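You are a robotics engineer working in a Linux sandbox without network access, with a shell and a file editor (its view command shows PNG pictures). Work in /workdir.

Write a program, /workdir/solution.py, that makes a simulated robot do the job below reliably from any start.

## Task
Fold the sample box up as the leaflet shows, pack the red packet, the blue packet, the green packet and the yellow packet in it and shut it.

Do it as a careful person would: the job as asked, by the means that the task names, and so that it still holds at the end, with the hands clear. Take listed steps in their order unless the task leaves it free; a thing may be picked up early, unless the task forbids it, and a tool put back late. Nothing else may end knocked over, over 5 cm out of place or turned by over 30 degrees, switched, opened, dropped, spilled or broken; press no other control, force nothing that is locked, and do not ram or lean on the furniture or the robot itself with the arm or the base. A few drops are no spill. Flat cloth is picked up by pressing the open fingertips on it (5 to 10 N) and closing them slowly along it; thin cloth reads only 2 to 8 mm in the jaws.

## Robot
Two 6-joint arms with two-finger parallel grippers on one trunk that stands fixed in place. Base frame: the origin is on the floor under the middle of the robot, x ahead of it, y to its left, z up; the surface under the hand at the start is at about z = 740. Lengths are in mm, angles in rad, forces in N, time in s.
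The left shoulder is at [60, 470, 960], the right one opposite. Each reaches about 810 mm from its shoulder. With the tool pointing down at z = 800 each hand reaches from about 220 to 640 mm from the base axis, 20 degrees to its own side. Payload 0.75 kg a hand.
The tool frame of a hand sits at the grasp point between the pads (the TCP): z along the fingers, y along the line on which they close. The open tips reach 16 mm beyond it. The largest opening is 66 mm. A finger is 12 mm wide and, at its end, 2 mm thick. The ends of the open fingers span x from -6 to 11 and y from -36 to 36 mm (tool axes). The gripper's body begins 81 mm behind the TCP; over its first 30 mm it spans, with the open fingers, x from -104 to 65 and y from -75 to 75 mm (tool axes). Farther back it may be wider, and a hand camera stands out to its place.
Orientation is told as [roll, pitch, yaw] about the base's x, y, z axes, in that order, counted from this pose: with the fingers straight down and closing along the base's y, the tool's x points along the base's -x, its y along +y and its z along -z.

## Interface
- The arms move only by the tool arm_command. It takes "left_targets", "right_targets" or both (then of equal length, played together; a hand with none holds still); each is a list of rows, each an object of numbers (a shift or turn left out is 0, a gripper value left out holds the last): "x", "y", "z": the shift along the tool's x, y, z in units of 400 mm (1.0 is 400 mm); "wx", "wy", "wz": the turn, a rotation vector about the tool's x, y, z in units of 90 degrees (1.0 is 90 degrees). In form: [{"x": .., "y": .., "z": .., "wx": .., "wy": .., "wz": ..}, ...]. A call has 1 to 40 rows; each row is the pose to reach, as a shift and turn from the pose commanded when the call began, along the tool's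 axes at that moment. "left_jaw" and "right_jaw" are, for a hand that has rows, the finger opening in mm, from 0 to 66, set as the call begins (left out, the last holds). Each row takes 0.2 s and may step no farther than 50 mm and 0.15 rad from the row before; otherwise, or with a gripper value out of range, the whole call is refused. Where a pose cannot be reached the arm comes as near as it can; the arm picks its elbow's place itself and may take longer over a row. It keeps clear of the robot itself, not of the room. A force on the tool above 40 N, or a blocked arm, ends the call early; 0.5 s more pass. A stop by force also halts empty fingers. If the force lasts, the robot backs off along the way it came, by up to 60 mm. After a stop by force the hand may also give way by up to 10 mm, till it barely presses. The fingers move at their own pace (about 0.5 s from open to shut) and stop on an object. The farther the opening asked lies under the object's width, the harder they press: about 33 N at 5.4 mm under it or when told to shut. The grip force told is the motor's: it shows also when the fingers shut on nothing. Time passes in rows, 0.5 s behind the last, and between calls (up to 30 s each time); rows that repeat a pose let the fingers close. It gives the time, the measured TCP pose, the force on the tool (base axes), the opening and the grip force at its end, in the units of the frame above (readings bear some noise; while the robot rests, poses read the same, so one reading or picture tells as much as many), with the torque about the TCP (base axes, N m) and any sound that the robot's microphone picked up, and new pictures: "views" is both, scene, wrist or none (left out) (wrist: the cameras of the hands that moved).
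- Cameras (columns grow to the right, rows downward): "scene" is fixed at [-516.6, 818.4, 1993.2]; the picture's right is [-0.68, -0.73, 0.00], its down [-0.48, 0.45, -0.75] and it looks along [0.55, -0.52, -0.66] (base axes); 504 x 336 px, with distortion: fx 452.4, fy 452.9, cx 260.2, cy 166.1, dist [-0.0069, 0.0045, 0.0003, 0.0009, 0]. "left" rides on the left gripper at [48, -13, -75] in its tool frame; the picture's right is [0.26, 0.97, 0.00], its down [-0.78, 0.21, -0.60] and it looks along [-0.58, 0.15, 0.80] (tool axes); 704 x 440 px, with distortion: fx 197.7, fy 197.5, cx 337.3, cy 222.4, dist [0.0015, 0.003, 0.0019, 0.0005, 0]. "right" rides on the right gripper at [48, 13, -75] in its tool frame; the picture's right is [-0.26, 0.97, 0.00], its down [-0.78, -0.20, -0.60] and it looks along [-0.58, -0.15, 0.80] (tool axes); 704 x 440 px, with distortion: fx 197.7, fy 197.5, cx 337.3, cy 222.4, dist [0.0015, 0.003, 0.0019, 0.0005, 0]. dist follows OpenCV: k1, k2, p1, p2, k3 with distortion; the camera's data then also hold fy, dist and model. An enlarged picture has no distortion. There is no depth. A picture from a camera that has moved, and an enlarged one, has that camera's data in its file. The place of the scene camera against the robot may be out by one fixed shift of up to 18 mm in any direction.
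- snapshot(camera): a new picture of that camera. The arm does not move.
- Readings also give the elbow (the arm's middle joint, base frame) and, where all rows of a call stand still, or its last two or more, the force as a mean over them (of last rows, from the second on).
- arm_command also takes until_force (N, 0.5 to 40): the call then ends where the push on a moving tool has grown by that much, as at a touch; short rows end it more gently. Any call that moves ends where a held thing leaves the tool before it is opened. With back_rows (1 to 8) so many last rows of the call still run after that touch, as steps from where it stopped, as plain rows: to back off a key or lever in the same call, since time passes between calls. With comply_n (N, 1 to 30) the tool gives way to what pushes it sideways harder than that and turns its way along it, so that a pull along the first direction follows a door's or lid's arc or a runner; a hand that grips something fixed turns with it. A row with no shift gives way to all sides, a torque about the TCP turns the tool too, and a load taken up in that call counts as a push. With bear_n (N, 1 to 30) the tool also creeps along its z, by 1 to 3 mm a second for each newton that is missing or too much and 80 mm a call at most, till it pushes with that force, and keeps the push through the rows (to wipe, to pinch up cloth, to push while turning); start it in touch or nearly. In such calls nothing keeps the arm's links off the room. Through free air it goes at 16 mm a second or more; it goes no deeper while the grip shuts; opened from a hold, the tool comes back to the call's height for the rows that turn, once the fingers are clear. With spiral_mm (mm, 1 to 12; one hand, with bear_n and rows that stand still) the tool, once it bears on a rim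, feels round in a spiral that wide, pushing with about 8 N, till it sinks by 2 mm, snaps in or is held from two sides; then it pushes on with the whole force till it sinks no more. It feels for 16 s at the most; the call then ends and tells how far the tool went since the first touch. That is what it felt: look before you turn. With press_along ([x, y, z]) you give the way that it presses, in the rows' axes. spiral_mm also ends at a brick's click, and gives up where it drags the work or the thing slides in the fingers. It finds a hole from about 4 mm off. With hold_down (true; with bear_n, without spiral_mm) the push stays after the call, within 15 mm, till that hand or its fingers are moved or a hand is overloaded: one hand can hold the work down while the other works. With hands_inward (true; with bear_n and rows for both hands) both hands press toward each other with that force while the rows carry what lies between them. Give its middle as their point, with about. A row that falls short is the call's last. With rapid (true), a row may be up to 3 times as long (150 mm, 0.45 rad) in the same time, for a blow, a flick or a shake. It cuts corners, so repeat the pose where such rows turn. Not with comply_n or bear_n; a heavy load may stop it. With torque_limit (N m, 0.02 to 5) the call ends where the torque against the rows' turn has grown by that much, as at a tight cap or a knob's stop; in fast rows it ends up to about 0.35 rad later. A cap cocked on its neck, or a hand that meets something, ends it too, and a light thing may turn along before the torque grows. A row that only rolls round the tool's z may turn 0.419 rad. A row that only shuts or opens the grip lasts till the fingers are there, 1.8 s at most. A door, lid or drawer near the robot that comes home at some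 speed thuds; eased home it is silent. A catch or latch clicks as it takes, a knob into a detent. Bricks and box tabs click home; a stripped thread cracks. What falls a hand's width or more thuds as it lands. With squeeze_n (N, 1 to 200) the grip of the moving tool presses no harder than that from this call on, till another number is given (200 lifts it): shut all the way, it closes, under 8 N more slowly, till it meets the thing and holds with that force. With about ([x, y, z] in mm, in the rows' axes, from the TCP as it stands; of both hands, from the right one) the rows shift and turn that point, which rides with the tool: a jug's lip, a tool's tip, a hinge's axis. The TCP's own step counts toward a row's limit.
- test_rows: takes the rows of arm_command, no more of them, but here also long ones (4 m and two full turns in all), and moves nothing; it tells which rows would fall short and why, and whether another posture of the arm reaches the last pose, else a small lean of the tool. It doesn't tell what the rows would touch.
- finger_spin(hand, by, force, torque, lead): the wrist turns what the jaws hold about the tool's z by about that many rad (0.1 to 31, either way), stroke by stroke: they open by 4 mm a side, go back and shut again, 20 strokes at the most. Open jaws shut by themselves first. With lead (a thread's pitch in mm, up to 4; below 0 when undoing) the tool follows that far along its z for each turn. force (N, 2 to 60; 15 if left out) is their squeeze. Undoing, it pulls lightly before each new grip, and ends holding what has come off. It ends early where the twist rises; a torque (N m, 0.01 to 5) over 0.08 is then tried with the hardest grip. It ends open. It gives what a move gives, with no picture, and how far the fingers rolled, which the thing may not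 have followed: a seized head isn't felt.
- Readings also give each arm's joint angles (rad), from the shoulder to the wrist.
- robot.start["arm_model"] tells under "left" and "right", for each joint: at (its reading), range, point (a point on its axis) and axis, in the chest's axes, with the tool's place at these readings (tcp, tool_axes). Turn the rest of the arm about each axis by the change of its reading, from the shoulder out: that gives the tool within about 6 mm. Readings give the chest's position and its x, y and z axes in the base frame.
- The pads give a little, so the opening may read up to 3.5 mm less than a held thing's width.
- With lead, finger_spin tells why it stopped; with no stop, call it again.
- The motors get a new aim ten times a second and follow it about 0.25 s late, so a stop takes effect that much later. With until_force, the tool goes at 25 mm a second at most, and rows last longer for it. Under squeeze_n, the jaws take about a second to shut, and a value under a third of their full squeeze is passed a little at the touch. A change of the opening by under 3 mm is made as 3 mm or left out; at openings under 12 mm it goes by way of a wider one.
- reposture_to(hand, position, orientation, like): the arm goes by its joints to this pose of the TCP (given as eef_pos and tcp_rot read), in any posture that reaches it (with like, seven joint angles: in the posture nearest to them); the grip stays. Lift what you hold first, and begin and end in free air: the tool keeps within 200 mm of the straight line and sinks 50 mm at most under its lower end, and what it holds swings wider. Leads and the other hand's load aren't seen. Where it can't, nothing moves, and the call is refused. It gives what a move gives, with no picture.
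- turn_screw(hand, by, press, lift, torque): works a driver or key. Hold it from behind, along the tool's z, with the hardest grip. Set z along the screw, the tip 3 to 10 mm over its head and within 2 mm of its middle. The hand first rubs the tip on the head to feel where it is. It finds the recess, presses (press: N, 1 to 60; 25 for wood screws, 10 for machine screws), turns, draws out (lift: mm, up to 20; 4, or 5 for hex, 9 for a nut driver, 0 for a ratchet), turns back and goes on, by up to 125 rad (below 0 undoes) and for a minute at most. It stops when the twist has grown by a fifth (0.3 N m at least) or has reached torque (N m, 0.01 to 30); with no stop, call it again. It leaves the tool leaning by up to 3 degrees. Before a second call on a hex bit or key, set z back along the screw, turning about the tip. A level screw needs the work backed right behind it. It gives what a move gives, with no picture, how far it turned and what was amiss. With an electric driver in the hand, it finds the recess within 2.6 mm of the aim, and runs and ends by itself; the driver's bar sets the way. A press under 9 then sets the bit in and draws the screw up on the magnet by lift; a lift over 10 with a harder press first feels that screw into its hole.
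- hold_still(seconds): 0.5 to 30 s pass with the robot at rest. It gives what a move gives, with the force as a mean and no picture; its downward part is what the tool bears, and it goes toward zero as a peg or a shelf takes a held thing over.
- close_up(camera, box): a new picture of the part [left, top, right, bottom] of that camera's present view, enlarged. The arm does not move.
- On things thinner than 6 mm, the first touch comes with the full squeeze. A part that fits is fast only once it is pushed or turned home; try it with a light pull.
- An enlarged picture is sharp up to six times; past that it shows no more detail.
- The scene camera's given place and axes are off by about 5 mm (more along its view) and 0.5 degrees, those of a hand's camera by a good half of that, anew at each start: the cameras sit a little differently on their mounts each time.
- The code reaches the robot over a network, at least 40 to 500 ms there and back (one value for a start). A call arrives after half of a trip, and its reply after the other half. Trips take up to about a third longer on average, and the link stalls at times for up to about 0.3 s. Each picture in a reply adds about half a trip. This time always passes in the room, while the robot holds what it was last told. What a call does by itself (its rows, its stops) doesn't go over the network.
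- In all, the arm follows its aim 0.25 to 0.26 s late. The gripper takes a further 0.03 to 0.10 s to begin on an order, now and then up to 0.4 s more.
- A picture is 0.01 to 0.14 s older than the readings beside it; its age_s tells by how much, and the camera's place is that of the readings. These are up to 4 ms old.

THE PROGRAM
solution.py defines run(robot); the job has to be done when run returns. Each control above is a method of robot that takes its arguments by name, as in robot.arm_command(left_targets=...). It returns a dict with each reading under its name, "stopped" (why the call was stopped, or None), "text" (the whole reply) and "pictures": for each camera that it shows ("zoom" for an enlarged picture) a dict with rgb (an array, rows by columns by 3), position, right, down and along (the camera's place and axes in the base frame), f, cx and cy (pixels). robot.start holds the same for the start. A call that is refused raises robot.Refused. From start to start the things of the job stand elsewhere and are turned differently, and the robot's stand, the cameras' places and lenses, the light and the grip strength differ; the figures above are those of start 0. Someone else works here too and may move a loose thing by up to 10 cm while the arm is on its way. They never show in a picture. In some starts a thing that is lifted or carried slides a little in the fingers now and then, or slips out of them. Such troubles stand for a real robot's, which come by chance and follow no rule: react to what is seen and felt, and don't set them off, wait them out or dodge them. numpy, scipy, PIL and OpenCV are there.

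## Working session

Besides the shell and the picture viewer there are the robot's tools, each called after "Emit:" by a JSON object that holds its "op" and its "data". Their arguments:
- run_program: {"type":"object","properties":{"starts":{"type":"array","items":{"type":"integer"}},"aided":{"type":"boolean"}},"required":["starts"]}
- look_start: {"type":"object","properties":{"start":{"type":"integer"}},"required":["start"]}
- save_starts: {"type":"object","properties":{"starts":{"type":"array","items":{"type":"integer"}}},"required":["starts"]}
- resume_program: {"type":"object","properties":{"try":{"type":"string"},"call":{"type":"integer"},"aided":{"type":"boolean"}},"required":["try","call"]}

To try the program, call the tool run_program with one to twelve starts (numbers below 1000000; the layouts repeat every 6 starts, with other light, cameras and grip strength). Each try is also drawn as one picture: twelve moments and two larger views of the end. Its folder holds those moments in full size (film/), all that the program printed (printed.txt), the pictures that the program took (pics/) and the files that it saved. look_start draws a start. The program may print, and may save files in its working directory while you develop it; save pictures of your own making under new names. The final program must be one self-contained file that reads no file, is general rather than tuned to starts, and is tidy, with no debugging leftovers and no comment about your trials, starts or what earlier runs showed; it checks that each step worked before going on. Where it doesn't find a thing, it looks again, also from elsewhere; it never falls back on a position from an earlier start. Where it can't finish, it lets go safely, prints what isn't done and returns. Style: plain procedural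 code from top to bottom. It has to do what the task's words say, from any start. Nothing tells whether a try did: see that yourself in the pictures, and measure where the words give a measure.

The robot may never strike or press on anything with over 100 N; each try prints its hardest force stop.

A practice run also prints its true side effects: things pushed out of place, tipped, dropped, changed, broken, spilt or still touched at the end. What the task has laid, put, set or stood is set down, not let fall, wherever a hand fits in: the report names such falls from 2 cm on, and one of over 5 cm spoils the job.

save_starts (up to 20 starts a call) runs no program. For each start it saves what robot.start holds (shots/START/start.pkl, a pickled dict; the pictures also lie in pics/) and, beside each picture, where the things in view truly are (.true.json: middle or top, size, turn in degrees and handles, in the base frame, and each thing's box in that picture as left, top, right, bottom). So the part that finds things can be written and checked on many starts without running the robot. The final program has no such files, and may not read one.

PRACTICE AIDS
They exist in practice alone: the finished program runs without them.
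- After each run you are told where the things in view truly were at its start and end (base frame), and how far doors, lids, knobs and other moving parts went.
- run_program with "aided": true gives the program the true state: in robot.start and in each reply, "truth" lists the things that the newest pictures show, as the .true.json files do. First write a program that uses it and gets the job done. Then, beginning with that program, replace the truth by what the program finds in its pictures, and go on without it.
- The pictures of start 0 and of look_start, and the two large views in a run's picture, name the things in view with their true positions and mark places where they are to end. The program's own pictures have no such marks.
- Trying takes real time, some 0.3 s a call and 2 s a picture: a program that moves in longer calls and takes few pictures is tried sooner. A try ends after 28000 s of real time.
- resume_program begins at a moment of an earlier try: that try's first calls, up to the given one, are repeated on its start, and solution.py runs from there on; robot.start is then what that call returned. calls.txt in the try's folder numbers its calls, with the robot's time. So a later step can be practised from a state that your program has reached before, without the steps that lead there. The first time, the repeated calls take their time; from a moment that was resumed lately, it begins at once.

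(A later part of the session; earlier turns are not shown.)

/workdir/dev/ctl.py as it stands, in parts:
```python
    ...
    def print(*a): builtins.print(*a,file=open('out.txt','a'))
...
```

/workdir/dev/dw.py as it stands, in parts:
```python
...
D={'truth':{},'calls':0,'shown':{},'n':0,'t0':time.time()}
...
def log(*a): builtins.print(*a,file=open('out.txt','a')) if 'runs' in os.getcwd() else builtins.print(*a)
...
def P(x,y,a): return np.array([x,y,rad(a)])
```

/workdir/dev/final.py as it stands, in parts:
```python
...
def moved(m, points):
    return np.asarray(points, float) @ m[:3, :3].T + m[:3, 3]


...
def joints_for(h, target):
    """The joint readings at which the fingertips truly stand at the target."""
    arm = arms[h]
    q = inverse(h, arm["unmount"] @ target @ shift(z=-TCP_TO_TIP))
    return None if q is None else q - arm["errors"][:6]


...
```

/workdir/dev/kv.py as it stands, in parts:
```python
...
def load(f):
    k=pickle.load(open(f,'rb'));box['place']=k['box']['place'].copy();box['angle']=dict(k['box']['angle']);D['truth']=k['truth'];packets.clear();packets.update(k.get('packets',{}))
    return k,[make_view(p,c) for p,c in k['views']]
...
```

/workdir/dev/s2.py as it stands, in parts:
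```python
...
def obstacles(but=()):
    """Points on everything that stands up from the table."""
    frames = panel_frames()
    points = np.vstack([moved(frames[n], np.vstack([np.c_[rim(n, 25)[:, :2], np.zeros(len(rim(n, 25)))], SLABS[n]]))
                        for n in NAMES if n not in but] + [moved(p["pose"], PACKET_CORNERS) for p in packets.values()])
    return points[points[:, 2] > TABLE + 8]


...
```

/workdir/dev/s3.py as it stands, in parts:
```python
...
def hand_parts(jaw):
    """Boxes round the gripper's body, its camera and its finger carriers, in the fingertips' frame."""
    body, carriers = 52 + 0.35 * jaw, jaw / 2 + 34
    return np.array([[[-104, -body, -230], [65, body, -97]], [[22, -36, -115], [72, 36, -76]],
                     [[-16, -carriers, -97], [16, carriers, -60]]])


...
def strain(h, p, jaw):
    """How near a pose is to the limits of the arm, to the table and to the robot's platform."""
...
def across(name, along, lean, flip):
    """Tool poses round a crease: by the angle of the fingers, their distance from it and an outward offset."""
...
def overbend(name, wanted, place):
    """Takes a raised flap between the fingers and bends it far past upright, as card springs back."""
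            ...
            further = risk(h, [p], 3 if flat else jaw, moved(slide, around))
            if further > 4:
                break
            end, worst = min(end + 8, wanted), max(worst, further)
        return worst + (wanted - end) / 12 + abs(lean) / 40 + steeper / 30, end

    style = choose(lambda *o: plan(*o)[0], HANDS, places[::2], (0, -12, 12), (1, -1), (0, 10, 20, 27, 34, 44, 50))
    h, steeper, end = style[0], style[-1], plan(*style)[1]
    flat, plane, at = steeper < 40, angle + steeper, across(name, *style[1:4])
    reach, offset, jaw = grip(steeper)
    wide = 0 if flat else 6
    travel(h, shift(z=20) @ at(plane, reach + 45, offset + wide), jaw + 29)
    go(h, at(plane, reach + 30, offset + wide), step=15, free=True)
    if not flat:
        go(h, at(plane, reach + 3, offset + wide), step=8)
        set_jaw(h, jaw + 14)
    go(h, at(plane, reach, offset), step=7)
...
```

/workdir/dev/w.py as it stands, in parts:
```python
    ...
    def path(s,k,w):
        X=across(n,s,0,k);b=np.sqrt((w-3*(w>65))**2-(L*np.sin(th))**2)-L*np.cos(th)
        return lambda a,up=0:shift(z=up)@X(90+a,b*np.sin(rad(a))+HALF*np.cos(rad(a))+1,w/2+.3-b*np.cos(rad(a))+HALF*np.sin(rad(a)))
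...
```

```bash
cd /workdir && cat dev/s5.py; ls runs | tail -15; tail -60 solution.py
```

```text
# ---------------------------------------------------------------- the packets

LOOKOUTS = (("right", 400, -280), ("right", 530, -280), ("right", 450, -50), ("left", 450, 100), ("right", 450, -450))
SLOTS = [(43, 33), (-43, 33), (43, -24), (-43, -24)]


def look_down(h, x, y):
    park(HANDS[h == "left"])
    travel(h, camera_at(h, np.array([x - 70, y, TABLE + 320]), np.array([x, y, TABLE])), jaw=6)
    return take_view(h)


def survey(colours):
    """Finds packets, looking from one place after another until each has been seen well."""
    seen = {colour: [] for colour in colours}
    for h, x, y in LOOKOUTS:
        view = look_down(h, x, y)
        keep([view], ("packets",))  #dev
        for colour in colours:
            seen[colour] += filter(None, [find_packet(colour, view)])
        if all(any(p["match"] > 0.5 for p in found) for found in seen.values()):
            break
    for colour in colours:
        packets[colour] = max(seen[colour], key=lambda p: p["match"], default=None) or find_packet(colour, take_view("scene"))
        if not packets[colour]:
            del packets[colour]
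            raise RuntimeError(f"the {colour} packet is nowhere to be seen")
        show_packet(colour, f"survey {h} {x} {y}")  #dev


def confirm(h, colour):
    """Looks down at a packet between the open fingers; tells whether it lies where it was thought to."""
    view, expected = take_view(h), packets[colour]["pose"]
    keep([view], ("packets",))  #dev
    seen = find_packet(colour, view)
    if not seen or seen["match"] < 0.2:
        survey([colour])
        return False
    seen["pose"] = min((seen["pose"] @ pose(rz(a)) for a in (0, np.pi)), key=lambda p: abs(diff(p, expected)[5]))
    packets[colour] = seen
    show_packet(colour, "confirm")  #dev
    return seen["match"] > 0.45 and norm(diff(seen["pose"], expected) * np.repeat([1, 50], 3)) < 12


def clearance(colour, place):
    """The gap between a packet, were it at a place, and the nearest other packet."""
    def gap(a, b):
        local = moved(inv(a) @ b, PACKET_CORNERS)[:, :2]
        return (np.maximum(local.min(0), -local.max(0)) - PACKET[:2] / 2).max()

    return min([max(gap(place, p["pose"]), gap(p["pose"], place)) for c, p in packets.items() if c != colour], default=99)


def move_packet(colour, goal):
    """Picks a packet up across its width, sets it down at the goal and looks where it has got to."""
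    def grip(lean, flip):
        return tool((8 * np.sin(rad(lean)), 0, 11), between(DOWN, np.array([1, 0, 0]), lean), (0, flip, 0)) @ shift(-3.3)

    def cost(h, lean, flip, half_turn):
        ends = packets[colour]["pose"], goal @ pose(rz(half_turn))
        poses = [shift(z=z) @ end @ grip(lean, flip) for end in ends for z in (0, 70)]
        return risk(h, poses, 60, around) + abs(lean) / 20 + diff(*ends)[5] ** 2 / 4 + (h == "left")

    around = obstacles()
    h, *style, half_turn = choose(cost, HANDS, (0, -10, 10, -20, 20, -28, 28), (1, -1), (0, np.pi))
    park(HANDS[h == "left"])
    travel(h, shift(z=55) @ packets[colour]["pose"] @ grip(*style), jaw=66)
    if not confirm(h, colour):
        return
    take, leave = packets[colour]["pose"] @ grip(*style), goal @ pose(rz(half_turn)) @ grip(*style)
    go(h, [shift(z=40) @ take, take], step=12, rest=1, free=True)
    set_jaw(h, 30, squeeze_n=7)
    state("  grip", h)  #dev
    leave = shift(z=tip(h)[2, 3] - take[2, 3]) @ leave
    for target in (shift(z=72) @ take, shift(z=72) @ leave, shift(z=10) @ leave, shift(z=-1) @ leave):
        arms[h]["laden"] = 41 < width(h) < 53
        if not arms[h]["laden"]:
            set_jaw(h, 60)
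            lift_off(h)
            return survey([colour])
        go(h, target, step=np.clip(norm(diff(target, aim(h))[:3]) / 3, 4, 20), rest=1)
        state("  carry", h)  #dev
    arms[h]["laden"] = False
    set_jaw(h, width(h) + 7)
    lift_off(h, 62)
    set_jaw(h, 66)
    packets[colour]["pose"] = goal
    confirm(h, colour)


def clear_table():
    """Moves packets that lie where the box will be folded to free places on the cloth at the right."""
    def in_the_way(colour):
        return moved(packets[colour]["pose"], PACKET_CORNERS)[:, 1].max() > -168

    survey(COLOURS)
    for _ in range(16):
        colour = next(filter(in_the_way, COLOURS), None)
        if not colour:
            return
        view = look_down("right", 540, -280)
        places = [shift(x, y, TABLE + 1) for y in range(-200, -420, -10) for x in range(480, 661, 10)]
        ground = np.array(list(itertools.product(np.linspace(-44, 44, 7), np.linspace(-30, 30, 5), [0])))
        free = [p for p in places if clearance(colour, p) > 18
                and (sample(view["tone"], project(view, moved(p, ground))[0]) < 0).mean() > 0.95]
        if not free:
            break
        move_packet(colour, free[0])
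    raise RuntimeError("there is no room on the table")


def is_packed(colour):
    return (np.abs(moved(inv(box_frame()) @ packets[colour]["pose"], PACKET_CORNERS)[:, :2] - (0, 4)) < (94, 72)).all()


def pack():
    """Lays the packets in the box, and looks whether they are all there."""
    places = SLOTS + list(itertools.product((50, -50, 0), range(48, -41, -4)))
    survey(COLOURS)
    for _ in range(24):
        colour = next(itertools.filterfalse(is_packed, COLOURS), None)
        if colour:
            goals = [box_frame() @ shift(x, y, HALF) for x, y in places]
            move_packet(colour, max(goals, key=lambda g: min(clearance(colour, g), 5)))
            continue
        view = look("back")[-1]
        seen = {c: find_packet(c, view) for c in COLOURS}
        astray = [c for c, p in seen.items() if not p or norm(diff(p["pose"], packets[c]["pose"])[:2]) > 40]
        if astray:
            survey(astray)
        if all(map(is_packed, COLOURS)):
            return
    raise RuntimeError("the packets would not all go into the box")


# ---------------------------------------------------------------- shutting the box

def brace_front(x):
    """Sets the right fingers astride the front wall: they hold the box, and the upper one is a ramp for the tuck."""
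    def stance(over, flip):
        return pose(slant(45, over, flip), in_box(x, -71.5, 49.5)) @ shift(-3.3, -8 * flip, -1)

    ramp = stance(*choose(lambda over, flip: over / 10 + risk("right", [stance(over, flip)], 16), (0, 5, 10), (1, -1)))
    travel("right", shift(z=10) @ ramp @ shift(z=-30), jaw=28)
    go("right", shift(z=2) @ ramp, step=8, free=True)
    set_jaw("right", 16, squeeze_n=200)
    go("right", ramp)
    press("right", 15 * DOWN + 4 * box_frame()[:3, 1])
    state(" horn", "right")  #dev
    if norm(diff(tip("right"), ramp)[:3]) > 13:
        raise RuntimeError("the fingers missed the front wall")


def shut():
    """Pushes the lid over with a finger of the left hand, so that the wings and the tuck slide into the box."""
    around, back, lid, x = obstacles(with_children("back")), box["angle"]["back"], box["angle"]["lid"], -10

    def pusher(angle, *style):
        bent = max(angle - 90, lid + (angle - back - lid) * (0.15 if lid < 8 else 0.35))
        return touch("lid", {"back": angle - bent, "lid": bent}, slant(*style), (x, np.interp(angle, (60, 125), (270, 245))))

    def push_over(angles):
        path, inward = zip(*[pusher(a, *style) for a in angles])
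        go("left", list(path), push=np.interp(angles, (90, 100, 155, 165), (1.8, 3, 3, 6))[:, None] * inward, step=14, rest=1)
        state(f" {angles[-1]}")  #dev
        return diff(aim("left"), tip("left"))[:3] @ inward[-1]

    start = back + lid - 8
    style = choose(lambda *s: (abs(s[0] + 45) + s[1]) / 20 + risk(
        "left", [pusher(a, *s)[0] for a in np.linspace(start, 180, 6)], 0, around), (-35, -45, -52), (0, 10, 20), (1, -1))
    brace_front(x)
    first = pusher(start, *style)[0]
    travel("left", shift(*box_frame()[:3, 1] * 30) @ first, jaw=0)
    go("left", first, free=True)
    push_over(np.linspace(start, 120, 14))
    for end in (130, 140, 150, 160, 166, 172):
        if push_over([end - 3, end]) > 13:
            push_over(np.linspace(end, 90, 8))
            raise RuntimeError("the lid met an obstacle")
    go("right", aim("right"), push=np.zeros(3), jaw=width("right") + 3)
    go("right", aim("right") @ shift(z=-40), step=10, free=True)
    state(" horn out")  #dev
    home = pusher(180, *style)[0]
    for force in (3, 5, 7, 10, 14):
        go("left", home, push=force * DOWN, step=6, rest=2)
        state(f" home {force}", "left")  #dev
        if tip("left")[2, 3] < home[2, 3] + 1:
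            break
    wait(10)
    lift_off("left", 80)
    box["angle"].update(back=88, lid=92)
    look("lid")
    state(" end", "left")  #dev
    if box["angle"]["back"] + box["angle"]["lid"] < 172:
        raise RuntimeError("the lid did not stay shut")


# ---------------------------------------------------------------- the job

def let_go():
    """Sets down a packet that is in the fingers, opens them and draws both hands back."""
    for h in HANDS[::-1]:
        arms[h]["q"] = joints(h)
        if arms[h].pop("laden", False):
            send({h: [shift(z=TABLE + 12 - tip(h)[2, 3]) @ command(h)]}, until_force=8)
        if tip(h)[2, 3] < TABLE + 230:
            go(h, tip(h), push=np.zeros(3), jaw=width(h) + 20, rest=2)
            ways = [shift(z=up) @ aim(h) @ shift(z=-back) for up, back in ((15, 45), (0, 45), (40, 0))]
            go(h, min(ways, key=lambda p: strain(h, p, 30) == np.inf), step=12)


def attempt(step, place, loose, *arguments):
    """Does a step with the box at a place. After a mishap it lets go, looks at the box and begins the step anew."""
    for retry in range(4):
        try:
            if retry:
                let_go()
                if arms["right"]["sightings"]:
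                    look(*loose)
            if place is not None:
                carry(place)
            step(*arguments)
            return True
        except (RuntimeError, link["robot"].Refused) as mishap:
            print(f"{step.__name__}: {mishap}")
            log("MISHAP", step.__name__, mishap, f"c{D['calls']}")  #dev
            state("  mishap")  #dev
    return False


def run(robot):
    link.update(robot=robot, reply=robot.start)
    start_arms()
    # Where the box has to lie for the arms to reach it from the sides that each step needs.
    for_sides, for_front, for_wings, for_lid, for_packing = (np.array([x, y, rad(yaw)]) for x, y, yaw in (
        (415, 120, 22), (418, 45, 0), (472, 0, 15), (420, 20, 0), (410, -25, 15)))
    steps = [
        ("find the blank", find_blank, None, []),
        ("clear a place for it", clear_table, None, []),
        ("lay it within reach", lay_blank, None, [], for_sides),
        ("fold up the far side", stand_up, None, ["far side"], "far side", 139, for_sides),
        ("fold up the near side", stand_up, None, ["near side"], "near side", 139, for_sides),
        ("fold in the front ears", fold_ears, for_front, ["near front ear", "far front ear"], "right", "front"),
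        ("fold in the back ears", fold_ears, for_front, ["near back ear", "far back ear"], "left", "back"),
        ("roll the front wall", roll_front, for_front, ["front"]),
        ("crease the far wing", stand_up, for_wings, ["far wing"], "far wing", 147, for_wings),
        ("crease the near wing", stand_up, for_wings, ["near wing"], "near wing", 147, for_wings),
        ("crease the tuck", stand_up, for_wings, ["tuck"], "tuck", 135, for_wings),
        ("raise the lid", raise_lid, for_lid, ["back"]),
        ("pack the packets", pack, for_packing, ["back"]),
        ("shut the box", shut, for_packing, ["back", "lid"]),
    ]
    for i, (_, *step) in enumerate(steps):
        if i < D.get("step", 0): continue  #dev
        D["step"] = i; log("=== STEP", i, steps[i][0]); checkpoint(f"{i:02d}")  #dev
        if not attempt(*step):
            print("Not done:", "; ".join(s[0] for s in steps[i:]))
            log("NOT DONE", steps[i][0])  #dev
            attempt(let_go, None, [])
            return
    print("The box is folded, packed and shut.")
    log("DONE")  #dev
057_start11
058_start11
059_start11
060_start11
061_start7
062_start11
063_start7
064_start7
065_start7
066_start14
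066_start16
066_start17
067_start14
068_start14
069_start14
import sys; sys.path.insert(0,'/workdir/dev')
import dw
from dw import *
@guarded
def run(robot):
    restore(robot,'/workdir/runs/066_start14/ck_07.pkl');see()
    for h in HANDS:
        arms[h].update(q=joints(h),way=np.zeros(6),push=np.zeros(3));arms[h]['sent']=command(h)
    over,flip=0,1;state('start')
    def fore(t,s):
        """inner pad on the top corner, s from its tip; outer tip on the front wall"""
        w=(9.3+s*np.sin(rad(t)))/np.cos(rad(t))
        return pose(slant(t,over,flip),in_box(ROLL_X,-73.7,53))@shift(-3.3,-flip*w/2,s)
    for N,F,t0 in ((13,28,0),(13,28,20),(20,30,30)):
        go("right",fore(0,30),push=0*DOWN,jaw=16,rest=1)
        go("right",fore(t0,28),jaw=18+t0*.55,rest=1);set_jaw('right',0,squeeze_n=N);state(f' grip {N} {t0}','right')
        go("right",fore(t0,28),push=F*DOWN,rest=4);state('  push','right')
        for t in np.linspace(t0,0,4)[1:] if t0 else ():
            go("right",fore(t,28+(t0-t)*.25),rest=1);state(f'  level {t:.0f}','right')
        wait(2);state('  waited','right')
        set_jaw('right',0,squeeze_n=200);state('  hard','right')
        if link['clicks']: return
```

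```bash
cd /workdir && for s in 14 17; do echo "== $s"; awk '/STEP 7/{f=1} /STEP 8/{f=0} f' runs/066_start$s/out.txt | cut -c1-170 | head -42; done; cat runs/067*/out.txt | cut -c1-150 | head -30
```

```text
== 14
=== STEP 7 roll the front wall
checkpoint 07 call 247 t617
  choose roll_front (0, 1) 0.0
  choose roll_front (50, -10, 1) 2.4
  wall ns=78 box 415,45,0 l: e -2,-2,-1 F -2,4,1 w2/32 t635
  tilted ns=82 front=-4 back=-1 box 420,48,0 z762 tilt7 l: e 0,0,-2 F -0,-1,-4 w2/31 r: e 2,1,-1 F -2,-1,4 w32/0 t643
  lowered ns=92 front=5 top=2 inner=2 back=0 box 417,51,1 l: e -1,2,-1 F -3,4,18 w2/31 r: e 1,-2,-0 F 3,0,-2 w32/0 t648
  lifted nfe=90 ffe=91 front=90 top=7 inner=6 box 417,51,1 r: e -5,4,1 F -3,-7,1 w32/0 t657
look err 0.5,-1.6,-0.3 fs+5 nfe-6 nbe-7 fbe+2 front+2 top-2 inner-2 | 0.0 | nfe=88 ffe=82 front=49 top=1 inner=1 box 417,50,1 c264 t665 r652 cpu12
  over fs=88 nfe=90 ffe=104 front=90 top=67 inner=35 box 418,50,1 r: e -5,5,3 F -6,-3,8 w60/2 t679
  squeezed ffe=89 front=88 top=76 inner=68 box 418,50,1 r: e 1,4,3 F -3,1,3 w36/1 t681
  rolled fs=89 front=90 top=69 inner=108 box 419,51,1 r: e 4,-6,-1 F 7,6,-1 w12/33 t685
  level top=71 inner=109 box 417,49,0 r: e 1,-1,-1 F -4,-5,0 w8/22 t686
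  rolled top=72 inner=102 box 418,49,0 r: e -1,-1,-1 F 3,6,-0 w15/33 t689
  level front=90 inner=108 box 419,50,1 r: e 2,-2,-1 F -6,-10,0 w9/28 t691
  rolled front=89 top=69 inner=104 box 419,50,1 r: e -1,-0,-1 F 3,6,0 w15/33 t694
  level front=90 top=71 inner=109 box 420,51,1 r: e 1,-1,-2 F -6,-10,0 w9/28 t696
  rolled front=89 top=70 inner=103 box 420,51,1 r: e -1,0,-1 F 2,7,0 w15/33 t698
  level front=90 top=71 inner=109 box 420,50,1 r: e -1,-2,-1 F -6,-8,0 w9/23 t700
  rolled front=89 top=70 inner=103 box 420,50,1 r: e -0,-1,-1 F 5,9,0 w15/33 t702
  level front=90 top=71 inner=109 box 420,50,1 r: e 0,-2,-1 F -5,-9,0 w9/24 t704
  rolled front=89 top=69 inner=103 box 420,50,1 r: e -2,-0,-1 F 1,5,-0 w15/33 t707
  level front=90 top=71 inner=109 box 421,51,2 r: e 0,-2,-3 F -6,-9,0 w9/28 t709
  rolled fs=88 front=89 top=69 inner=104 box 421,51,1 r: e 0,0,-1 F 3,7,-0 w15/33 t711
  level front=90 top=71 inner=109 box 421,50,1 r: e 0,-2,-1 F -5,-9,-0 w9/23 t713
  rolled front=89 inner=103 box 421,50,1 r: e -2,-0,-1 F 1,3,0 w15/33 t716
  level front=90 inner=109 box 421,51,2 r: e 0,-1,-2 F -5,-10,1 w9/23 t717
  search wide 0.2205240174672489
look err -2.9,-0.9,-1.1 ns+5 nfe+6 ffe+8 nbe-7 fbe+2 top+38 inner+36 | 0.19 | ns=82 nfe=84 ffe=82 front=52 top=42 inner=64 box 419,50,1 c306 t746 r748 cpu13
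MISHAP roll_front the tabs of the front wall did not catch c306
  mishap  box 419,50,1 l: e -1,2,-0 F -1,0,-4 w6/0 r: e 0,-1,1 F 3,1,1 w7/0 t746
look err -0.3,-0.5,-0.6 ns+5 nfe+6 ffe+8 nbe-7 fbe+2 top+3 inner-19 | 0.02 |  box 419,50,1 c308 t746 r750 cpu13
  choose roll_front (0, 1) 5.6
  choose roll_front (50, -20, 1) 1.7
  wall ns=86 fs=82 nbe=64 box 421,50,1 l: e 1,0,-1 F -1,1,2 w2/33 t763
STOP stopped in row 10 (right hand): the force on the tool passed its limit at 41 N (the readings are from after the stop); the commanded pose is now the measured one []
MISHAP roll_front stopped in row 10 (right hand): the force on the tool passed its limit at 41 N (the readings are from after the stop); the commanded pose is now the mea
  mishap ns=91 fs=83 nfe=89 ffe=86 nbe=65 front=72 top=48 inner=58 box 421,51,1 l: e 2,1,-1 F -2,1,10 w2/33 r: e 2,0,1 F 2,2,-0 w57/0 t778
look err -0.5,0.0,-0.1 ns+5 fs+7 nfe+6 ffe+8 nbe+10 fbe+2 top+3 inner-15 | 0.0 | ns=82 fs=82 nfe=84 ffe=82 nbe=69 front=52 top=42 inner=60 box 424,51,1 c328 t803 r794 cpu
  choose roll_front (0, 1) 5.5
  choose roll_front (50, -20, 1) 1.7
  wall ns=86 box 424,50,0 l: e 0,-2,-1 F -0,2,1 w2/32 t820
== 17
=== STEP 7 roll the front wall
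checkpoint 07 call 234 t671
  choose roll_front (0, 1) 0.3
  choose roll_front (50, -10, 1) 2.4
  wall ns=78 box 417,46,1 l: e 1,-0,-1 F -2,3,2 w2/33 t692
  tilted ns=81 front=-4 back=-1 box 417,46,1 z761 tilt7 l: e -0,-0,-2 F 0,-0,-3 w2/33 r: e -1,1,-1 F -4,-1,3 w32/1 t701
  lowered ns=91 front=6 top=3 inner=2 back=0 box 416,47,2 l: e -1,0,-0 F -3,3,18 w2/33 r: e 2,-3,-1 F 1,1,-1 w32/0 t708
  lifted nfe=90 ffe=92 front=90 top=8 inner=7 box 416,47,1 r: e -3,3,0 F -2,-7,1 w32/2 t717
look err 0.6,-1.1,0.2 fs+5 nfe-6 nbe-3 fbe+2 front+2 inner-2 | 0.0 | nfe=88 ffe=81 front=50 top=1 inner=1 box 416,46,1 c251 t726 r671 cpu12
  over fs=91 nfe=90 ffe=96 front=88 top=94 inner=12 box 416,46,1 r: e -5,2,-1 F -5,-2,5 w60/1 t742
  squeezed ffe=93 front=90 top=99 inner=34 box 416,46,1 r: e -2,8,6 F -3,-1,4 w40/2 t744
  rolled fs=90 ffe=90 front=89 top=86 inner=78 box 417,48,2 r: e 3,-4,3 F 2,-0,4 w18/24 t749
  level inner=79 box 417,48,2 r: e 3,3,5 F -3,-6,3 w18/23 t750
  rolled fs=89 front=90 top=70 inner=106 box 416,46,1 r: e 1,2,3 F 4,7,-2 w12/32 t754
  level front=90 top=75 inner=106 box 417,46,1 r: e 0,0,2 F -4,-7,2 w9/22 t756
  rolled front=90 top=78 inner=101 box 417,45,1 r: e -1,-0,-1 F 5,9,-1 w15/33 t760
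  level front=90 top=82 inner=98 box 417,46,1 r: e 1,-2,-1 F -6,-8,0 w9/33 t762 heard: click, click
look err -0.1,-0.1,-0.2 nbe-3 fbe+2 top-2 inner+3 | 0.03 | front=90 inner=97 box 417,45,1 c278 t794 r746 cpu12
resume /workdir/runs/066_start14/ck_07.pkl -0.1
  choose roll_front (0, 1) 0.0
  choose roll_front (50, -10, 1) 2.4
  wall ns=79 box 416,44,0 l: e -1,-4,-1 F -1,0,1 w2/32 t635
  tilted ns=82 front=-4 back=-1 box 418,48,0 z761 tilt7 l: e -2,-0,-3 F -0,-1,-4 w2/32 r: e 1,2,-1 F -4,-1,4 w32/1 t643
  lowered ns=91 front=6 top=3 inner=2 back=0 box 416,49,1 l: e -1,0,-1 F -3,3,18 w2/32 r: e 2,-2,-1 F 2,0,-1 w32/0 t648
  lifted nfe=90 ffe=91 front=90 top=8 inner=6 box 416,49,1 r: e -5,4,1 F -3,-7,-0 w32/1 t656
look err -0.5,-1.3,-0.4 fs+5 nfe-6 nbe-7 fbe+2 front+2 inner-2 | 0.0 | nfe=88 ffe=82 front=49 top=1 inner=1 box 417,49,1 c264 t665 r559 cpu1
  over fs=91 nfe=90 ffe=99 front=89 top=92 inner=12 box 417,49,1 r: e -5,2,-0 F -4,-3,5 w60/2 t679
STOP stopped in row 6 (right hand): the held thing left the tool; the commanded pose is now the measured one []
  squeezed ffe=90 front=90 top=98 inner=58 box 417,50,1 r: e 0,2,2 F 0,3,4 w25/5 t683
checkpoint squeezed call 272 t683
  rolled fs=90 front=89 top=92 inner=69 box 419,53,2 r: e 5,3,10 F 5,6,-1 w18/31 t686
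  level  box 419,52,2 r: e 5,4,12 F -7,-12,3 w18/30 t688
  rolled fs=89 top=83 inner=83 box 419,52,2 r: e 5,5,12 F 4,6,0 w16/22 t690
  level fs=89 ffe=91 front=90 top=78 inner=88 box 419,52,2 r: e 6,4,11 F -6,-10,3 w16/24 t692
  rolled ffe=90 front=90 top=69 inner=108 box 420,52,1 r: e 6,4,12 F 6,7,1 w12/34 t695
  level front=90 top=73 box 420,51,1 r: e 6,2,10 F -5,-10,0 w9/28 t697
checkpoint stuck call 281 t697
  back 5  box 420,51,1 r: e 6,3,10 F 5,7,8 w9/28 t698
  back 10 top=79 inner=101 box 420,51,1 r: e 6,4,8 F -5,-8,11 w10/32 t699
  back 15  box 420,51,1 r: e 6,5,7 F -4,-8,10 w12/33 t700 heard: click, click
try: f(robot)
         ~^^^^^^^
  File "solution.py", line 28, in run
    roll_front()
    ~~~~~~~~~~^^
  File "/workdir/dev/s4.py", line 196, in roll_front
    latch(*style)
    ~~~~~^^^^^^^^
```

```bash
cd /workdir && awk '/STEP 13/{f=1} f' runs/066_start17/out.txt | cut -c1-200; echo; cat runs/066_start16/out.txt | cut -c1-170 | head -50
```

```text
=== STEP 13 shut the box
checkpoint 13 call 584 t1634
  choose shut (-45, 0, 1) 0.8
  choose brace_front (0, 1) 0.0
 horn  box 409,-24,15 r: e -1,2,-4 F 3,-4,15 w17/9 t1646
 120.0 lid=30 box 408,-24,15 l: e -2,-3,1 F -2,5,2 w0/6 r: e -1,2,-4 F 3,-3,14 w17/8 t1661
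 130 lid=39 box 408,-24,15 l: e -2,-2,1 F -1,5,2 w0/6 r: e -1,2,-4 F 2,-3,14 w17/9 t1663
 140 lid=49 box 408,-24,15 l: e -2,-2,1 F -2,6,2 w0/6 r: e -1,2,-4 F 3,-3,14 w17/9 t1664
 150 back=90 lid=59 nw=87 box 408,-24,15 l: e -2,-1,0 F -2,4,2 w0/6 r: e -1,2,-4 F 2,-4,15 w17/9 t1666
 160 top=87 inner=92 lid=63 tuck=80 fw=87 box 409,-25,15 z744 tilt2 l: e -1,-2,12 F -7,21,15 w0/6 r: e -1,-1,-4 F 3,-7,13 w17/7 t1667
 166 top=89 inner=90 lid=73 tuck=101 box 410,-25,15 l: e -0,-2,3 F -1,5,9 w0/6 r: e -1,1,-5 F 5,-3,12 w18/10 t1669
 172 back=90 lid=83 tuck=104 nw=88 box 410,-25,15 l: e -1,1,-4 F -1,6,5 w0/6 r: e -1,1,-5 F 6,-3,12 w18/10 t1670
 horn out back=87 lid=90 tuck=109 box 410,-56,16 z754 tilt6 l: e -6,-6,0 F 0,-2,6 w0/6 r: e -10,4,-16 F 7,4,-13 w22/11 t1674
 home 3  box 413,-60,16 z753 tilt6 l: e -4,-10,15 F -3,1,9 w0/6 t1676
 home 5  box 414,-62,16 z753 tilt7 l: e -4,-11,14 F -2,-1,9 w0/6 t1677
STOP stopped in row 3 (right hand): the held thing left the tool; the commanded pose is now the measured one []
 home 7 top=88 inner=91 lid=93 tuck=87 fw=88 box 411,-52,15 l: e -1,0,-2 F 3,-6,-4 w0/6 t1682
look err 0.1,-0.5,0.3 nbe-3 top-8 inner+9 lid-4 tuck-6 nw-2 | 0.0 |  box 411,-52,15 c612 t1707 r1525 cpu23
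 end  box 411,-52,15 l: e -2,1,5 F 3,-2,2 w6/0 t1707
DONE

=== STEP 0 find the blank
checkpoint 00 call 0 t0
blank err 15.4,33.5,-2.0  | 0.16 |  box 369,242,43 c5 t9 r9 cpu2
cal left [ 0.5  0.5  0.4  0.9  1.2  1.1 13.1  1.9] [-19.    2.7   4.6  27.1   2.7  -1.6] [-2.2  1.5  6.6] [ 5.9 28.   2.9]
cal right [0.6 2.5 2.4 1.5 1.7 2.7 0.9 1.3] [  4.1  -0.7  -3.7  29.2 -45.2   6.3] [-0.9 -0.4  7.2] [ 3.  24.2 -0.7]
offset [-1.   5.   0.5]
look err 0.0,0.0,0.0  | 0.0 |  box 369,242,43 c43 t120 r95 cpu4
=== STEP 1 clear a place for it
checkpoint 01 call 43 t120
  survey right 530 -280 red at 401,-13,24 match 0.62 err 2.1,-1.8,1.6 z753 age0 c47
  survey right 530 -280 blue at 497,-56,69 match 0.72 err 5.1,-0.0,-0.7 z753 age0 c47
  survey right 530 -280 green at 518,75,45 match 0.63 err 3.5,-1.5,2.0 z753 age0 c47
  survey right 530 -280 yellow at 569,22,45 match 0.62 err 5.8,0.6,1.0 z753 age0 c47
  choose move_packet ('right', 0, -1, 0) 0.5
  confirm red at 405,-11,22 match 0.75 err 5.5,0.5,0.2 z753 age0 c52
  grip  box 369,242,43 r: e -0,1,-2 F 3,0,2 w46/5 t147
  carry  box 369,242,43 r: e -1,1,-5 F 0,0,-3 w46/5 t149
  carry  box 369,242,43 r: e -3,-0,-2 F 5,-0,-2 w46/4 t152
  carry  box 369,242,43 r: e -0,-0,1 F 0,1,1 w46/5 t154
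  carry  box 369,242,43 r: e -0,-0,1 F -1,1,4 w46/4 t155
  confirm red at 506,-201,0 match 0.81 err 4.3,-0.4,1.0 z753 age0 c63
  choose move_packet ('right', 20, -1, 0) 1.4
  confirm blue at 495,-56,71 match 0.85 err 3.1,0.2,0.7 z753 age0 c68
  grip  box 369,242,43 r: e -2,2,-1 F -4,1,2 w46/8 t185
  carry  box 369,242,43 r: e -2,2,-5 F 2,-1,-4 w46/8 t187
MISHAP clear_table the right hand cannot reach there c71
  mishap  box 369,242,43 l: e 2,-1,0 F -1,-0,-1 w6/0 r: e 0,0,0 F 2,-1,-4 w46/8 t187
look err -0.0,0.1,-0.0  | 0.01 |  box 369,242,43 c78 t206 r163 cpu6
  survey right 530 -280 red at 509,-201,1 match 0.56 err 7.3,0.0,1.7 z753 age0 c82
  survey right 530 -280 blue at 494,-58,71 match 0.73 err 4.5,-0.5,1.7 z753 age0 c82
  survey right 530 -280 green at 518,74,44 match 0.61 err 2.9,-1.5,1.2 z753 age0 c82
  survey right 530 -280 yellow at 568,22,45 match 0.63 err 4.9,0.9,1.0 z753 age0 c82
  choose move_packet ('right', 20, -1, 0) 1.4
  confirm blue at 493,-57,71 match 0.84 err 3.1,-0.2,1.7 z753 age0 c86
  grip  box 369,242,43 r: e -1,2,-2 F -2,0,2 w46/6 t233
  carry  box 369,242,43 r: e -0,2,-4 F 1,-0,-3 w46/7 t234
MISHAP clear_table the right hand cannot reach there c89
  mishap  box 369,242,43 l: e 0,0,0 F 0,0,-0 w6/0 r: e 0,0,0 F 1,-0,-3 w46/7 t234
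look err -0.1,0.2,-0.1  | 0.0 |  box 369,242,43 c96 t254 r199 cpu7
  survey right 530 -280 red at 509,-201,-1 match 0.55 err 7.3,-0.1,-0.4 z753 age0 c100
  survey right 530 -280 blue at 496,-56,69 match 0.74 err 4.4,0.2,2.3 z753 age0 c100
  survey right 530 -280 green at 518,76,46 match 0.61 err 3.2,-0.3,2.7 z753 age0 c100
  survey right 530 -280 yellow at 569,22,45 match 0.62 err 5.6,0.9,1.0 z753 age0 c100
  choose move_packet ('right', 20, -1, 0) 1.4
  confirm blue at 496,-56,68 match 0.88 err 3.9,0.3,0.8 z753 age0 c104
  grip  box 369,242,43 r: e -1,3,-2 F -2,1,1 w46/4 t281
  carry  box 369,242,43 r: e -0,1,-4 F 1,-1,-4 w46/4 t283
MISHAP clear_table the right hand cannot reach there c107
  mishap  box 369,242,43 l: e -0,0,-0 F -0,-0,0 w6/0 r: e 0,0,0 F 1,-1,-4 w46/4 t283
look err -0.2,0.1,-0.0  | 0.02 |  box 369,242,43 c114 t303 r235 cpu8
```

```bash
cd /workdir && tail -22 runs/065_start7/out.txt | cut -c1-170; grep -E "choose overbend|held|tuck " runs/066_start17/out.txt | cut -c1-120 | head -24; cat dev/kv.py | head -30
```

```text
  carry  box 407,-25,15 r: e -2,-1,2 F -3,-3,8 w46/7 t1451
  confirm yellow at 372,-60,14 match 0.80 err 1.8,-1.3,-0.4 z756 age0 c506
look err 1.5,-1.2,-0.3 nbe-6 fbe-2 front-2 tuck+6 | 0.04 |  box 407,-25,15 c509 t1466 r131 cpu2
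checkpoint packed call 509 t1466
  choose shut (-35, 0, 1) 0.7
  choose shut (0, 1) 0.0
 horn  box 407,-23,15 r: e 0,1,1 F -4,-1,2 w16/0 t1478
 horn  box 407,-23,15 r: e -2,3,-5 F 3,-3,13 w18/14 t1480
 80.0 back=75 lid=8 box 406,-23,15 l: e -1,0,1 F -3,5,-0 w0/4 r: e -3,3,-5 F 3,-4,14 w18/13 t1493
 100 back=90 lid=10 box 406,-23,15 l: e -3,-1,0 F -3,6,-0 w0/4 r: e -3,3,-5 F 3,-3,14 w18/14 t1495
 120 lid=30 box 406,-23,15 l: e -2,-1,1 F -3,6,2 w0/4 r: e -3,3,-5 F 3,-2,14 w18/14 t1497
 130 lid=40 box 406,-23,15 l: e -2,-2,1 F -2,7,2 w0/4 r: e -3,3,-5 F 3,-2,14 w18/14 t1498
 140 lid=50 box 406,-23,15 l: e -2,-2,-0 F -3,6,1 w0/4 r: e -3,3,-5 F 3,-3,15 w18/13 t1500
 150 lid=60 box 406,-23,15 l: e -2,-1,-1 F -2,6,2 w0/4 r: e -3,3,-5 F 3,-3,14 w18/13 t1503
 160 top=85 inner=94 lid=68 tuck=91 fw=87 box 406,-23,15 l: e -1,-0,2 F -2,9,6 w0/4 r: e -3,3,-6 F 4,-4,14 w18/12 t1505
 172 fs=89 top=88 inner=92 back=90 lid=84 tuck=106 box 406,-23,15 l: e -1,3,-6 F -2,8,4 w0/4 r: e -3,3,-6 F 5,-4,14 w18/12 t1508
STOP stopped in row 3 (right hand): the held thing left the tool; the commanded pose is now the measured one []
 horn out back=87 lid=88 tuck=91 box 406,-28,15 l: e -4,1,-6 F -2,3,-0 w0/4 r: e 2,1,7 F 5,1,-2 w17/0 t1514
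 home back=88 lid=93 tuck=87 nw=88 fw=88 box 405,-28,15 l: e -3,1,-5 F 1,-3,5 w0/4 t1516
 off lid=95 tuck=85 box 405,-28,15 l: e 0,-2,10 F -0,0,-3 w0/4 t1532
look err -0.1,1.2,-0.2 nbe-6 fbe-2 front-2 top-8 inner+9 back+2 lid-4 | 0.04 |  box 405,-28,15 c540 t1544 r235 cpu3
 end  box 405,-28,15 l: e 0,2,1 F 1,-3,1 w6/0 t1556
  choose overbend ('left', 55, 12, 1, 27) 1.6
  held 139 fs=138 ffe=-4 fbe=-4 box 417,112,22 l: e -5,-7,4 F -1,-0,8 w2/18 t318
  choose overbend ('left', -55, 12, -1, 50) 9.8
  held 65 ns=61 box 422,114,21 l: e -1,-0,-1 F -3,7,3 w16/11 t388
  choose overbend ('left', 0, 0, -1, 44) 4.9
  held 104 ns=119 box 414,112,20 l: e 2,0,-1 F -3,4,4 w14/2 t426
STOP stopped in row 1 (left hand): the held thing left the tool; the commanded pose is now the measured one []
  choose overbend ('left', 0, 0, -1, 10) 0.3
  held 139 ns=137 nfe=-4 nbe=-4 box 414,117,22 l: e -0,-1,1 F -3,3,4 w2/21 t470
STOP stopped in row 4 (left hand): the held thing left the tool; the commanded pose is now the measured one []
  choose overbend ('left', 246, 0, 1, 27) 1.2
  held 147 fw=145 box 476,-4,15 l: e -2,-6,3 F -0,1,14 w2/18 t921
  choose overbend ('left', 246, 0, -1, 44) 5.0
  held 105 nw=124 box 472,-6,13 l: e 1,-0,-1 F -3,2,4 w8/1 t1059
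STOP stopped in row 5 (left hand): the held thing left the tool; the commanded pose is now the measured one []
  choose overbend ('left', 246, 0, -1, 0) 0.3
  held 147 nw=144 box 474,-4,15 z743 tilt1 l: e 4,-3,3 F -5,2,8 w2/21 t1102
tuck 0 -> 3
STOP stopped in row 4 (left hand): the held thing left the tool; the commanded pose is now the measured one []
tuck 3 -> 29
  choose overbend ('left', 0, -12, -1, 50) 6.8
  held 93 tuck=112 box 484,1,18 l: e -0,-5,0 F 1,-2,5 w10/7 t1220
STOP stopped in row 1 (left hand): the held thing left the tool; the commanded pose is now the measured one []
tuck 29 -> 66
import sys;sys.path.insert(0,'/workdir/dev')
from dw import *
from PIL import Image
def load(f):
    k=pickle.load(open(f,'rb'));box['place']=k['box']['place'].copy();box['angle']=dict(k['box']['angle']);D['truth']=k['truth'];packets.clear();packets.update(k.get('packets',{}))
    return k,[make_view(p,c) for p,c in k['views']]
def draw(v,tone=False):
    im=v['picture']['rgb'].astype(float);im=np.clip(im*110/np.median(im),0,255).astype(np.uint8)
    if tone: im=(im*0.4+np.where(v['tone'][...,None]>0,(150,90,0),np.where(v['tone'][...,None]<0,(0,60,150),(0,0,0)))).astype(np.uint8)
    for u,w in silhouette(v,panel_frames())[2]: im[int(round(w)),int(round(u))]=(255,255,0)
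    return im
if __name__=='__main__':
    rows=[]
    for f in sys.argv[1:]:
        k,vs=load(f)
        if k['tag'] and k['tag'][0]!='cal' or not k['tag']: refit(vs,k['tag'])
        print(f,k['tag'],box['place'],{n:round(a) for n,a in box['angle'].items() if abs(a)>2},mismatch(vs))
        rows.append(np.hstack([draw(v,i)[:300,120:560] for v in vs for i in(0,1)][:4]))
    Image.fromarray(np.vstack(rows)).save('/workdir/dev/m.png');print('ok')
```

```bash
cd /workdir && grep -A9 -E "^tuck 29 -> 66" runs/066_start17/out.txt | cut -c1-140; cat > /tmp/t1.py <<'EOF'
import sys;sys.path.insert(0,'/workdir/dev')
import dw
from dw import *
def ld(p):
    a,b,pk,d,r=pickle.load(open(p,'rb'));arms.update(a);box.update(b);packets.update(pk);D.update(d);link['reply']=r
class Stop(Exception): pass
def tr(*a,**k): raise Stop
dw.travel=tr
import re
src=open('/workdir/dev/s3.py').read()
m=re.search(r'^def overbend.*?(?=^def )',src,re.S|re.M).group(0).replace('    flat, plane, at =','    log("end",end)\n    flat, plane, at =')
exec(m,dw.__dict__)
for ck,name,ang,places in (('066_start17/ck_10','tuck',66,[(472,0,15),(472,-20,15),(460,0,10),(472,-30,25),(480,-20,0)]),('066_start17/ck_03','far side',40,[(415,120,22),(425,120,22)]),('066_start17/ck_04','near side',70,[(415,120,22)])):
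  for pl in places:
    ld('/workdir/runs/'+ck+'.pkl');box['angle'][name]=ang;print(name,pl)
    try: dw.overbend(name,147,P(*pl))
    except Stop: pass
EOF
python3 /tmp/t1.py
```

```text
tuck 29 -> 66
  choose overbend ('left', -60, -12, -1, 10) 0.6
  around  box 484,2,17 l: e 1,-0,-0 F -3,3,2 w36/0 t1244
  grip tuck=75 box 483,3,17 l: e 1,-4,1 F 0,0,2 w2/20 t1247
  held 135 tuck=133 box 471,-1,15 l: e 2,-2,-0 F -2,3,2 w2/20 t1263
look err 0.2,-0.9,-0.5 nbe-2 fbe+3 top-2 inner+3 tuck+3 | 0.0 | tuck=77 box 469,-1,15 c453 t1274 r1163 cpu18
tuck 66 -> 81
=== STEP 11 raise the lid
checkpoint 11 call 453 t1274
  choose carry ('right', 0, 0, 1) 0.0
tuck (472, 0, 15)
  choose overbend ('left', 60, 0, 1, 10) 2.0
end 132
tuck (472, -20, 15)
  choose overbend ('left', 60, 0, 1, 0) 1.7
end 130
tuck (460, 0, 10)
  choose overbend ('left', 60, 0, 1, 10) 2.0
end 132
tuck (472, -30, 25)
  choose overbend ('left', 60, 0, 1, 10) 2.0
end 132
tuck (480, -20, 0)
  choose overbend ('left', 0, 0, -1, 10) 2.0
end 132
far side (415, 120, 22)
  choose overbend ('left', 55, 12, 1, 27) 1.7
end 147
far side (425, 120, 22)
  choose overbend ('left', 55, 12, 1, 27) 1.7
end 147
near side (415, 120, 22)
  choose overbend ('left', 0, 0, -1, 0) 0.5
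end 147
```

```bash
cd /workdir && cat > /tmp/t2.py <<'EOF'
import sys;sys.path.insert(0,'/workdir/dev')
import dw
from dw import *
def ld(p):
    a,b,pk,d,r=pickle.load(open(p,'rb'));arms.update(a);box.update(b);packets.update(pk);D.update(d);link['reply']=r
ld('/workdir/runs/066_start17/ck_10.pkl');box['angle']['tuck']=66
print(box)
for pl in [(472,0,15),(472,-40,15),(450,-40,0),(472,-60,15),(472,0,35),(410,-25,15),(420,20,0),(472,60,15)]:
  box['place']=P(*pl);around=obstacles(['tuck'])
  for h in HANDS:
   for along in (-60,0,60):
    for lean in (0,-12,12):
     for flip in (1,-1):
      out=[]
      for a in (76,132,140,147):
        p=across('tuck',along,lean,flip)(a,22);local=moved(inv(p),around);parts=hand_parts(3)
        gap=np.maximum(parts[:, :1] - local, local - parts[:, 1:]).max(-1).min()
        q=joints_for(h,p)
        out.append((a,round(strain(h,p,3),1),round(gap),None if q is None else np.round(q,2).tolist()))
      if (pl==(472,0,15) and h=='left' and lean==0 and along==60) : print(pl,h,along,lean,flip,*out[1:],sep='\n   ')
      if out[3][1]<4 and out[3][2]>2 and out[0][1]<4: print('OK',pl,h,along,lean,flip,[o[1:3] for o in out])
EOF
python3 /tmp/t2.py | cut -c1-200 | head -40
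```

```text
{'place': array([473.4,  -0.2,   0.3]), 'angle': {'front': np.float64(89.01542335777847), 'top': np.float64(79.93030241265156), 'inner': np.float64(100.02159879804567), 'back': np.float64(-0.083786548
OK (472, 0, 15) left -60 -12 -1 [(np.float64(0.0), 55), (np.float64(0.0), 25), (np.float64(0.0), 13), (np.float64(0.4), 5)]
OK (472, 0, 15) left 0 12 1 [(np.float64(1.1), 42), (np.float64(0.0), 12), (np.float64(0.0), 10), (np.float64(0.2), 7)]
(472, 0, 15)
   left
   60
   0
   1
   (132, np.float64(0.1), 16, [0.65, 1.04, 1.02, -0.44, 1.7, 0.99])
   (140, inf, 6, [0.68, 1.17, 0.83, -0.51, 1.87, 0.97])
   (147, inf, -3, [0.69, 1.31, 0.62, -0.59, 2.04, 0.92])
(472, 0, 15)
   left
   60
   0
   -1
   (132, np.float64(0.0), 8, [0.66, 1.02, 1.05, -0.43, 1.69, -2.13])
   (140, np.float64(1.1), -4, [0.68, 1.15, 0.87, -0.5, 1.86, -2.15])
   (147, inf, -9, [0.7, 1.29, 0.67, -0.57, 2.02, -2.2])
OK (450, -40, 0) left 0 12 1 [(np.float64(0.3), 42), (np.float64(0.0), 12), (np.float64(0.0), 10), (np.float64(0.5), 7)]
OK (472, 0, 35) left -60 -12 -1 [(np.float64(0.5), 55), (np.float64(0.0), 25), (np.float64(0.0), 13), (np.float64(0.3), 5)]
OK (472, 0, 35) left 0 -12 -1 [(np.float64(0.1), 42), (np.float64(0.0), 10), (np.float64(0.0), 9), (np.float64(0.5), 6)]
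OK (472, 0, 35) left 0 12 1 [(np.float64(0.9), 42), (np.float64(0.0), 12), (np.float64(0.0), 10), (np.float64(0.3), 7)]
OK (472, 0, 35) left 60 12 1 [(np.float64(1.1), 55), (np.float64(0.0), 24), (np.float64(0.0), 13), (np.float64(0.4), 5)]
OK (410, -25, 15) left -60 -12 -1 [(np.float64(0.0), 55), (np.float64(0.0), 25), (np.float64(0.0), 13), (np.float64(0.0), 5)]
OK (410, -25, 15) left 0 -12 -1 [(np.float64(0.0), 42), (np.float64(0.0), 10), (np.float64(0.0), 9), (np.float64(0.5), 6)]
OK (410, -25, 15) left 60 12 1 [(np.float64(1.1), 55), (np.float64(0.0), 24), (np.float64(0.0), 13), (np.float64(0.3), 5)]
OK (420, 20, 0) left 0 12 1 [(np.float64(0.7), 42), (np.float64(0.0), 12), (np.float64(0.0), 10), (np.float64(0.0), 7)]
OK (420, 20, 0) left 60 12 1 [(np.float64(0.1), 55), (np.float64(0.0), 24), (np.float64(0.0), 13), (np.float64(0.1), 5)]
OK (472, 60, 15) left 0 12 1 [(np.float64(1.3), 42), (np.float64(0.0), 12), (np.float64(0.0), 10), (np.float64(0.0), 7)]
OK (472, 60, 15) left 60 12 1 [(np.float64(0.7), 55), (np.float64(0.0), 24), (np.float64(0.0), 13), (np.float64(0.1), 5)]
```

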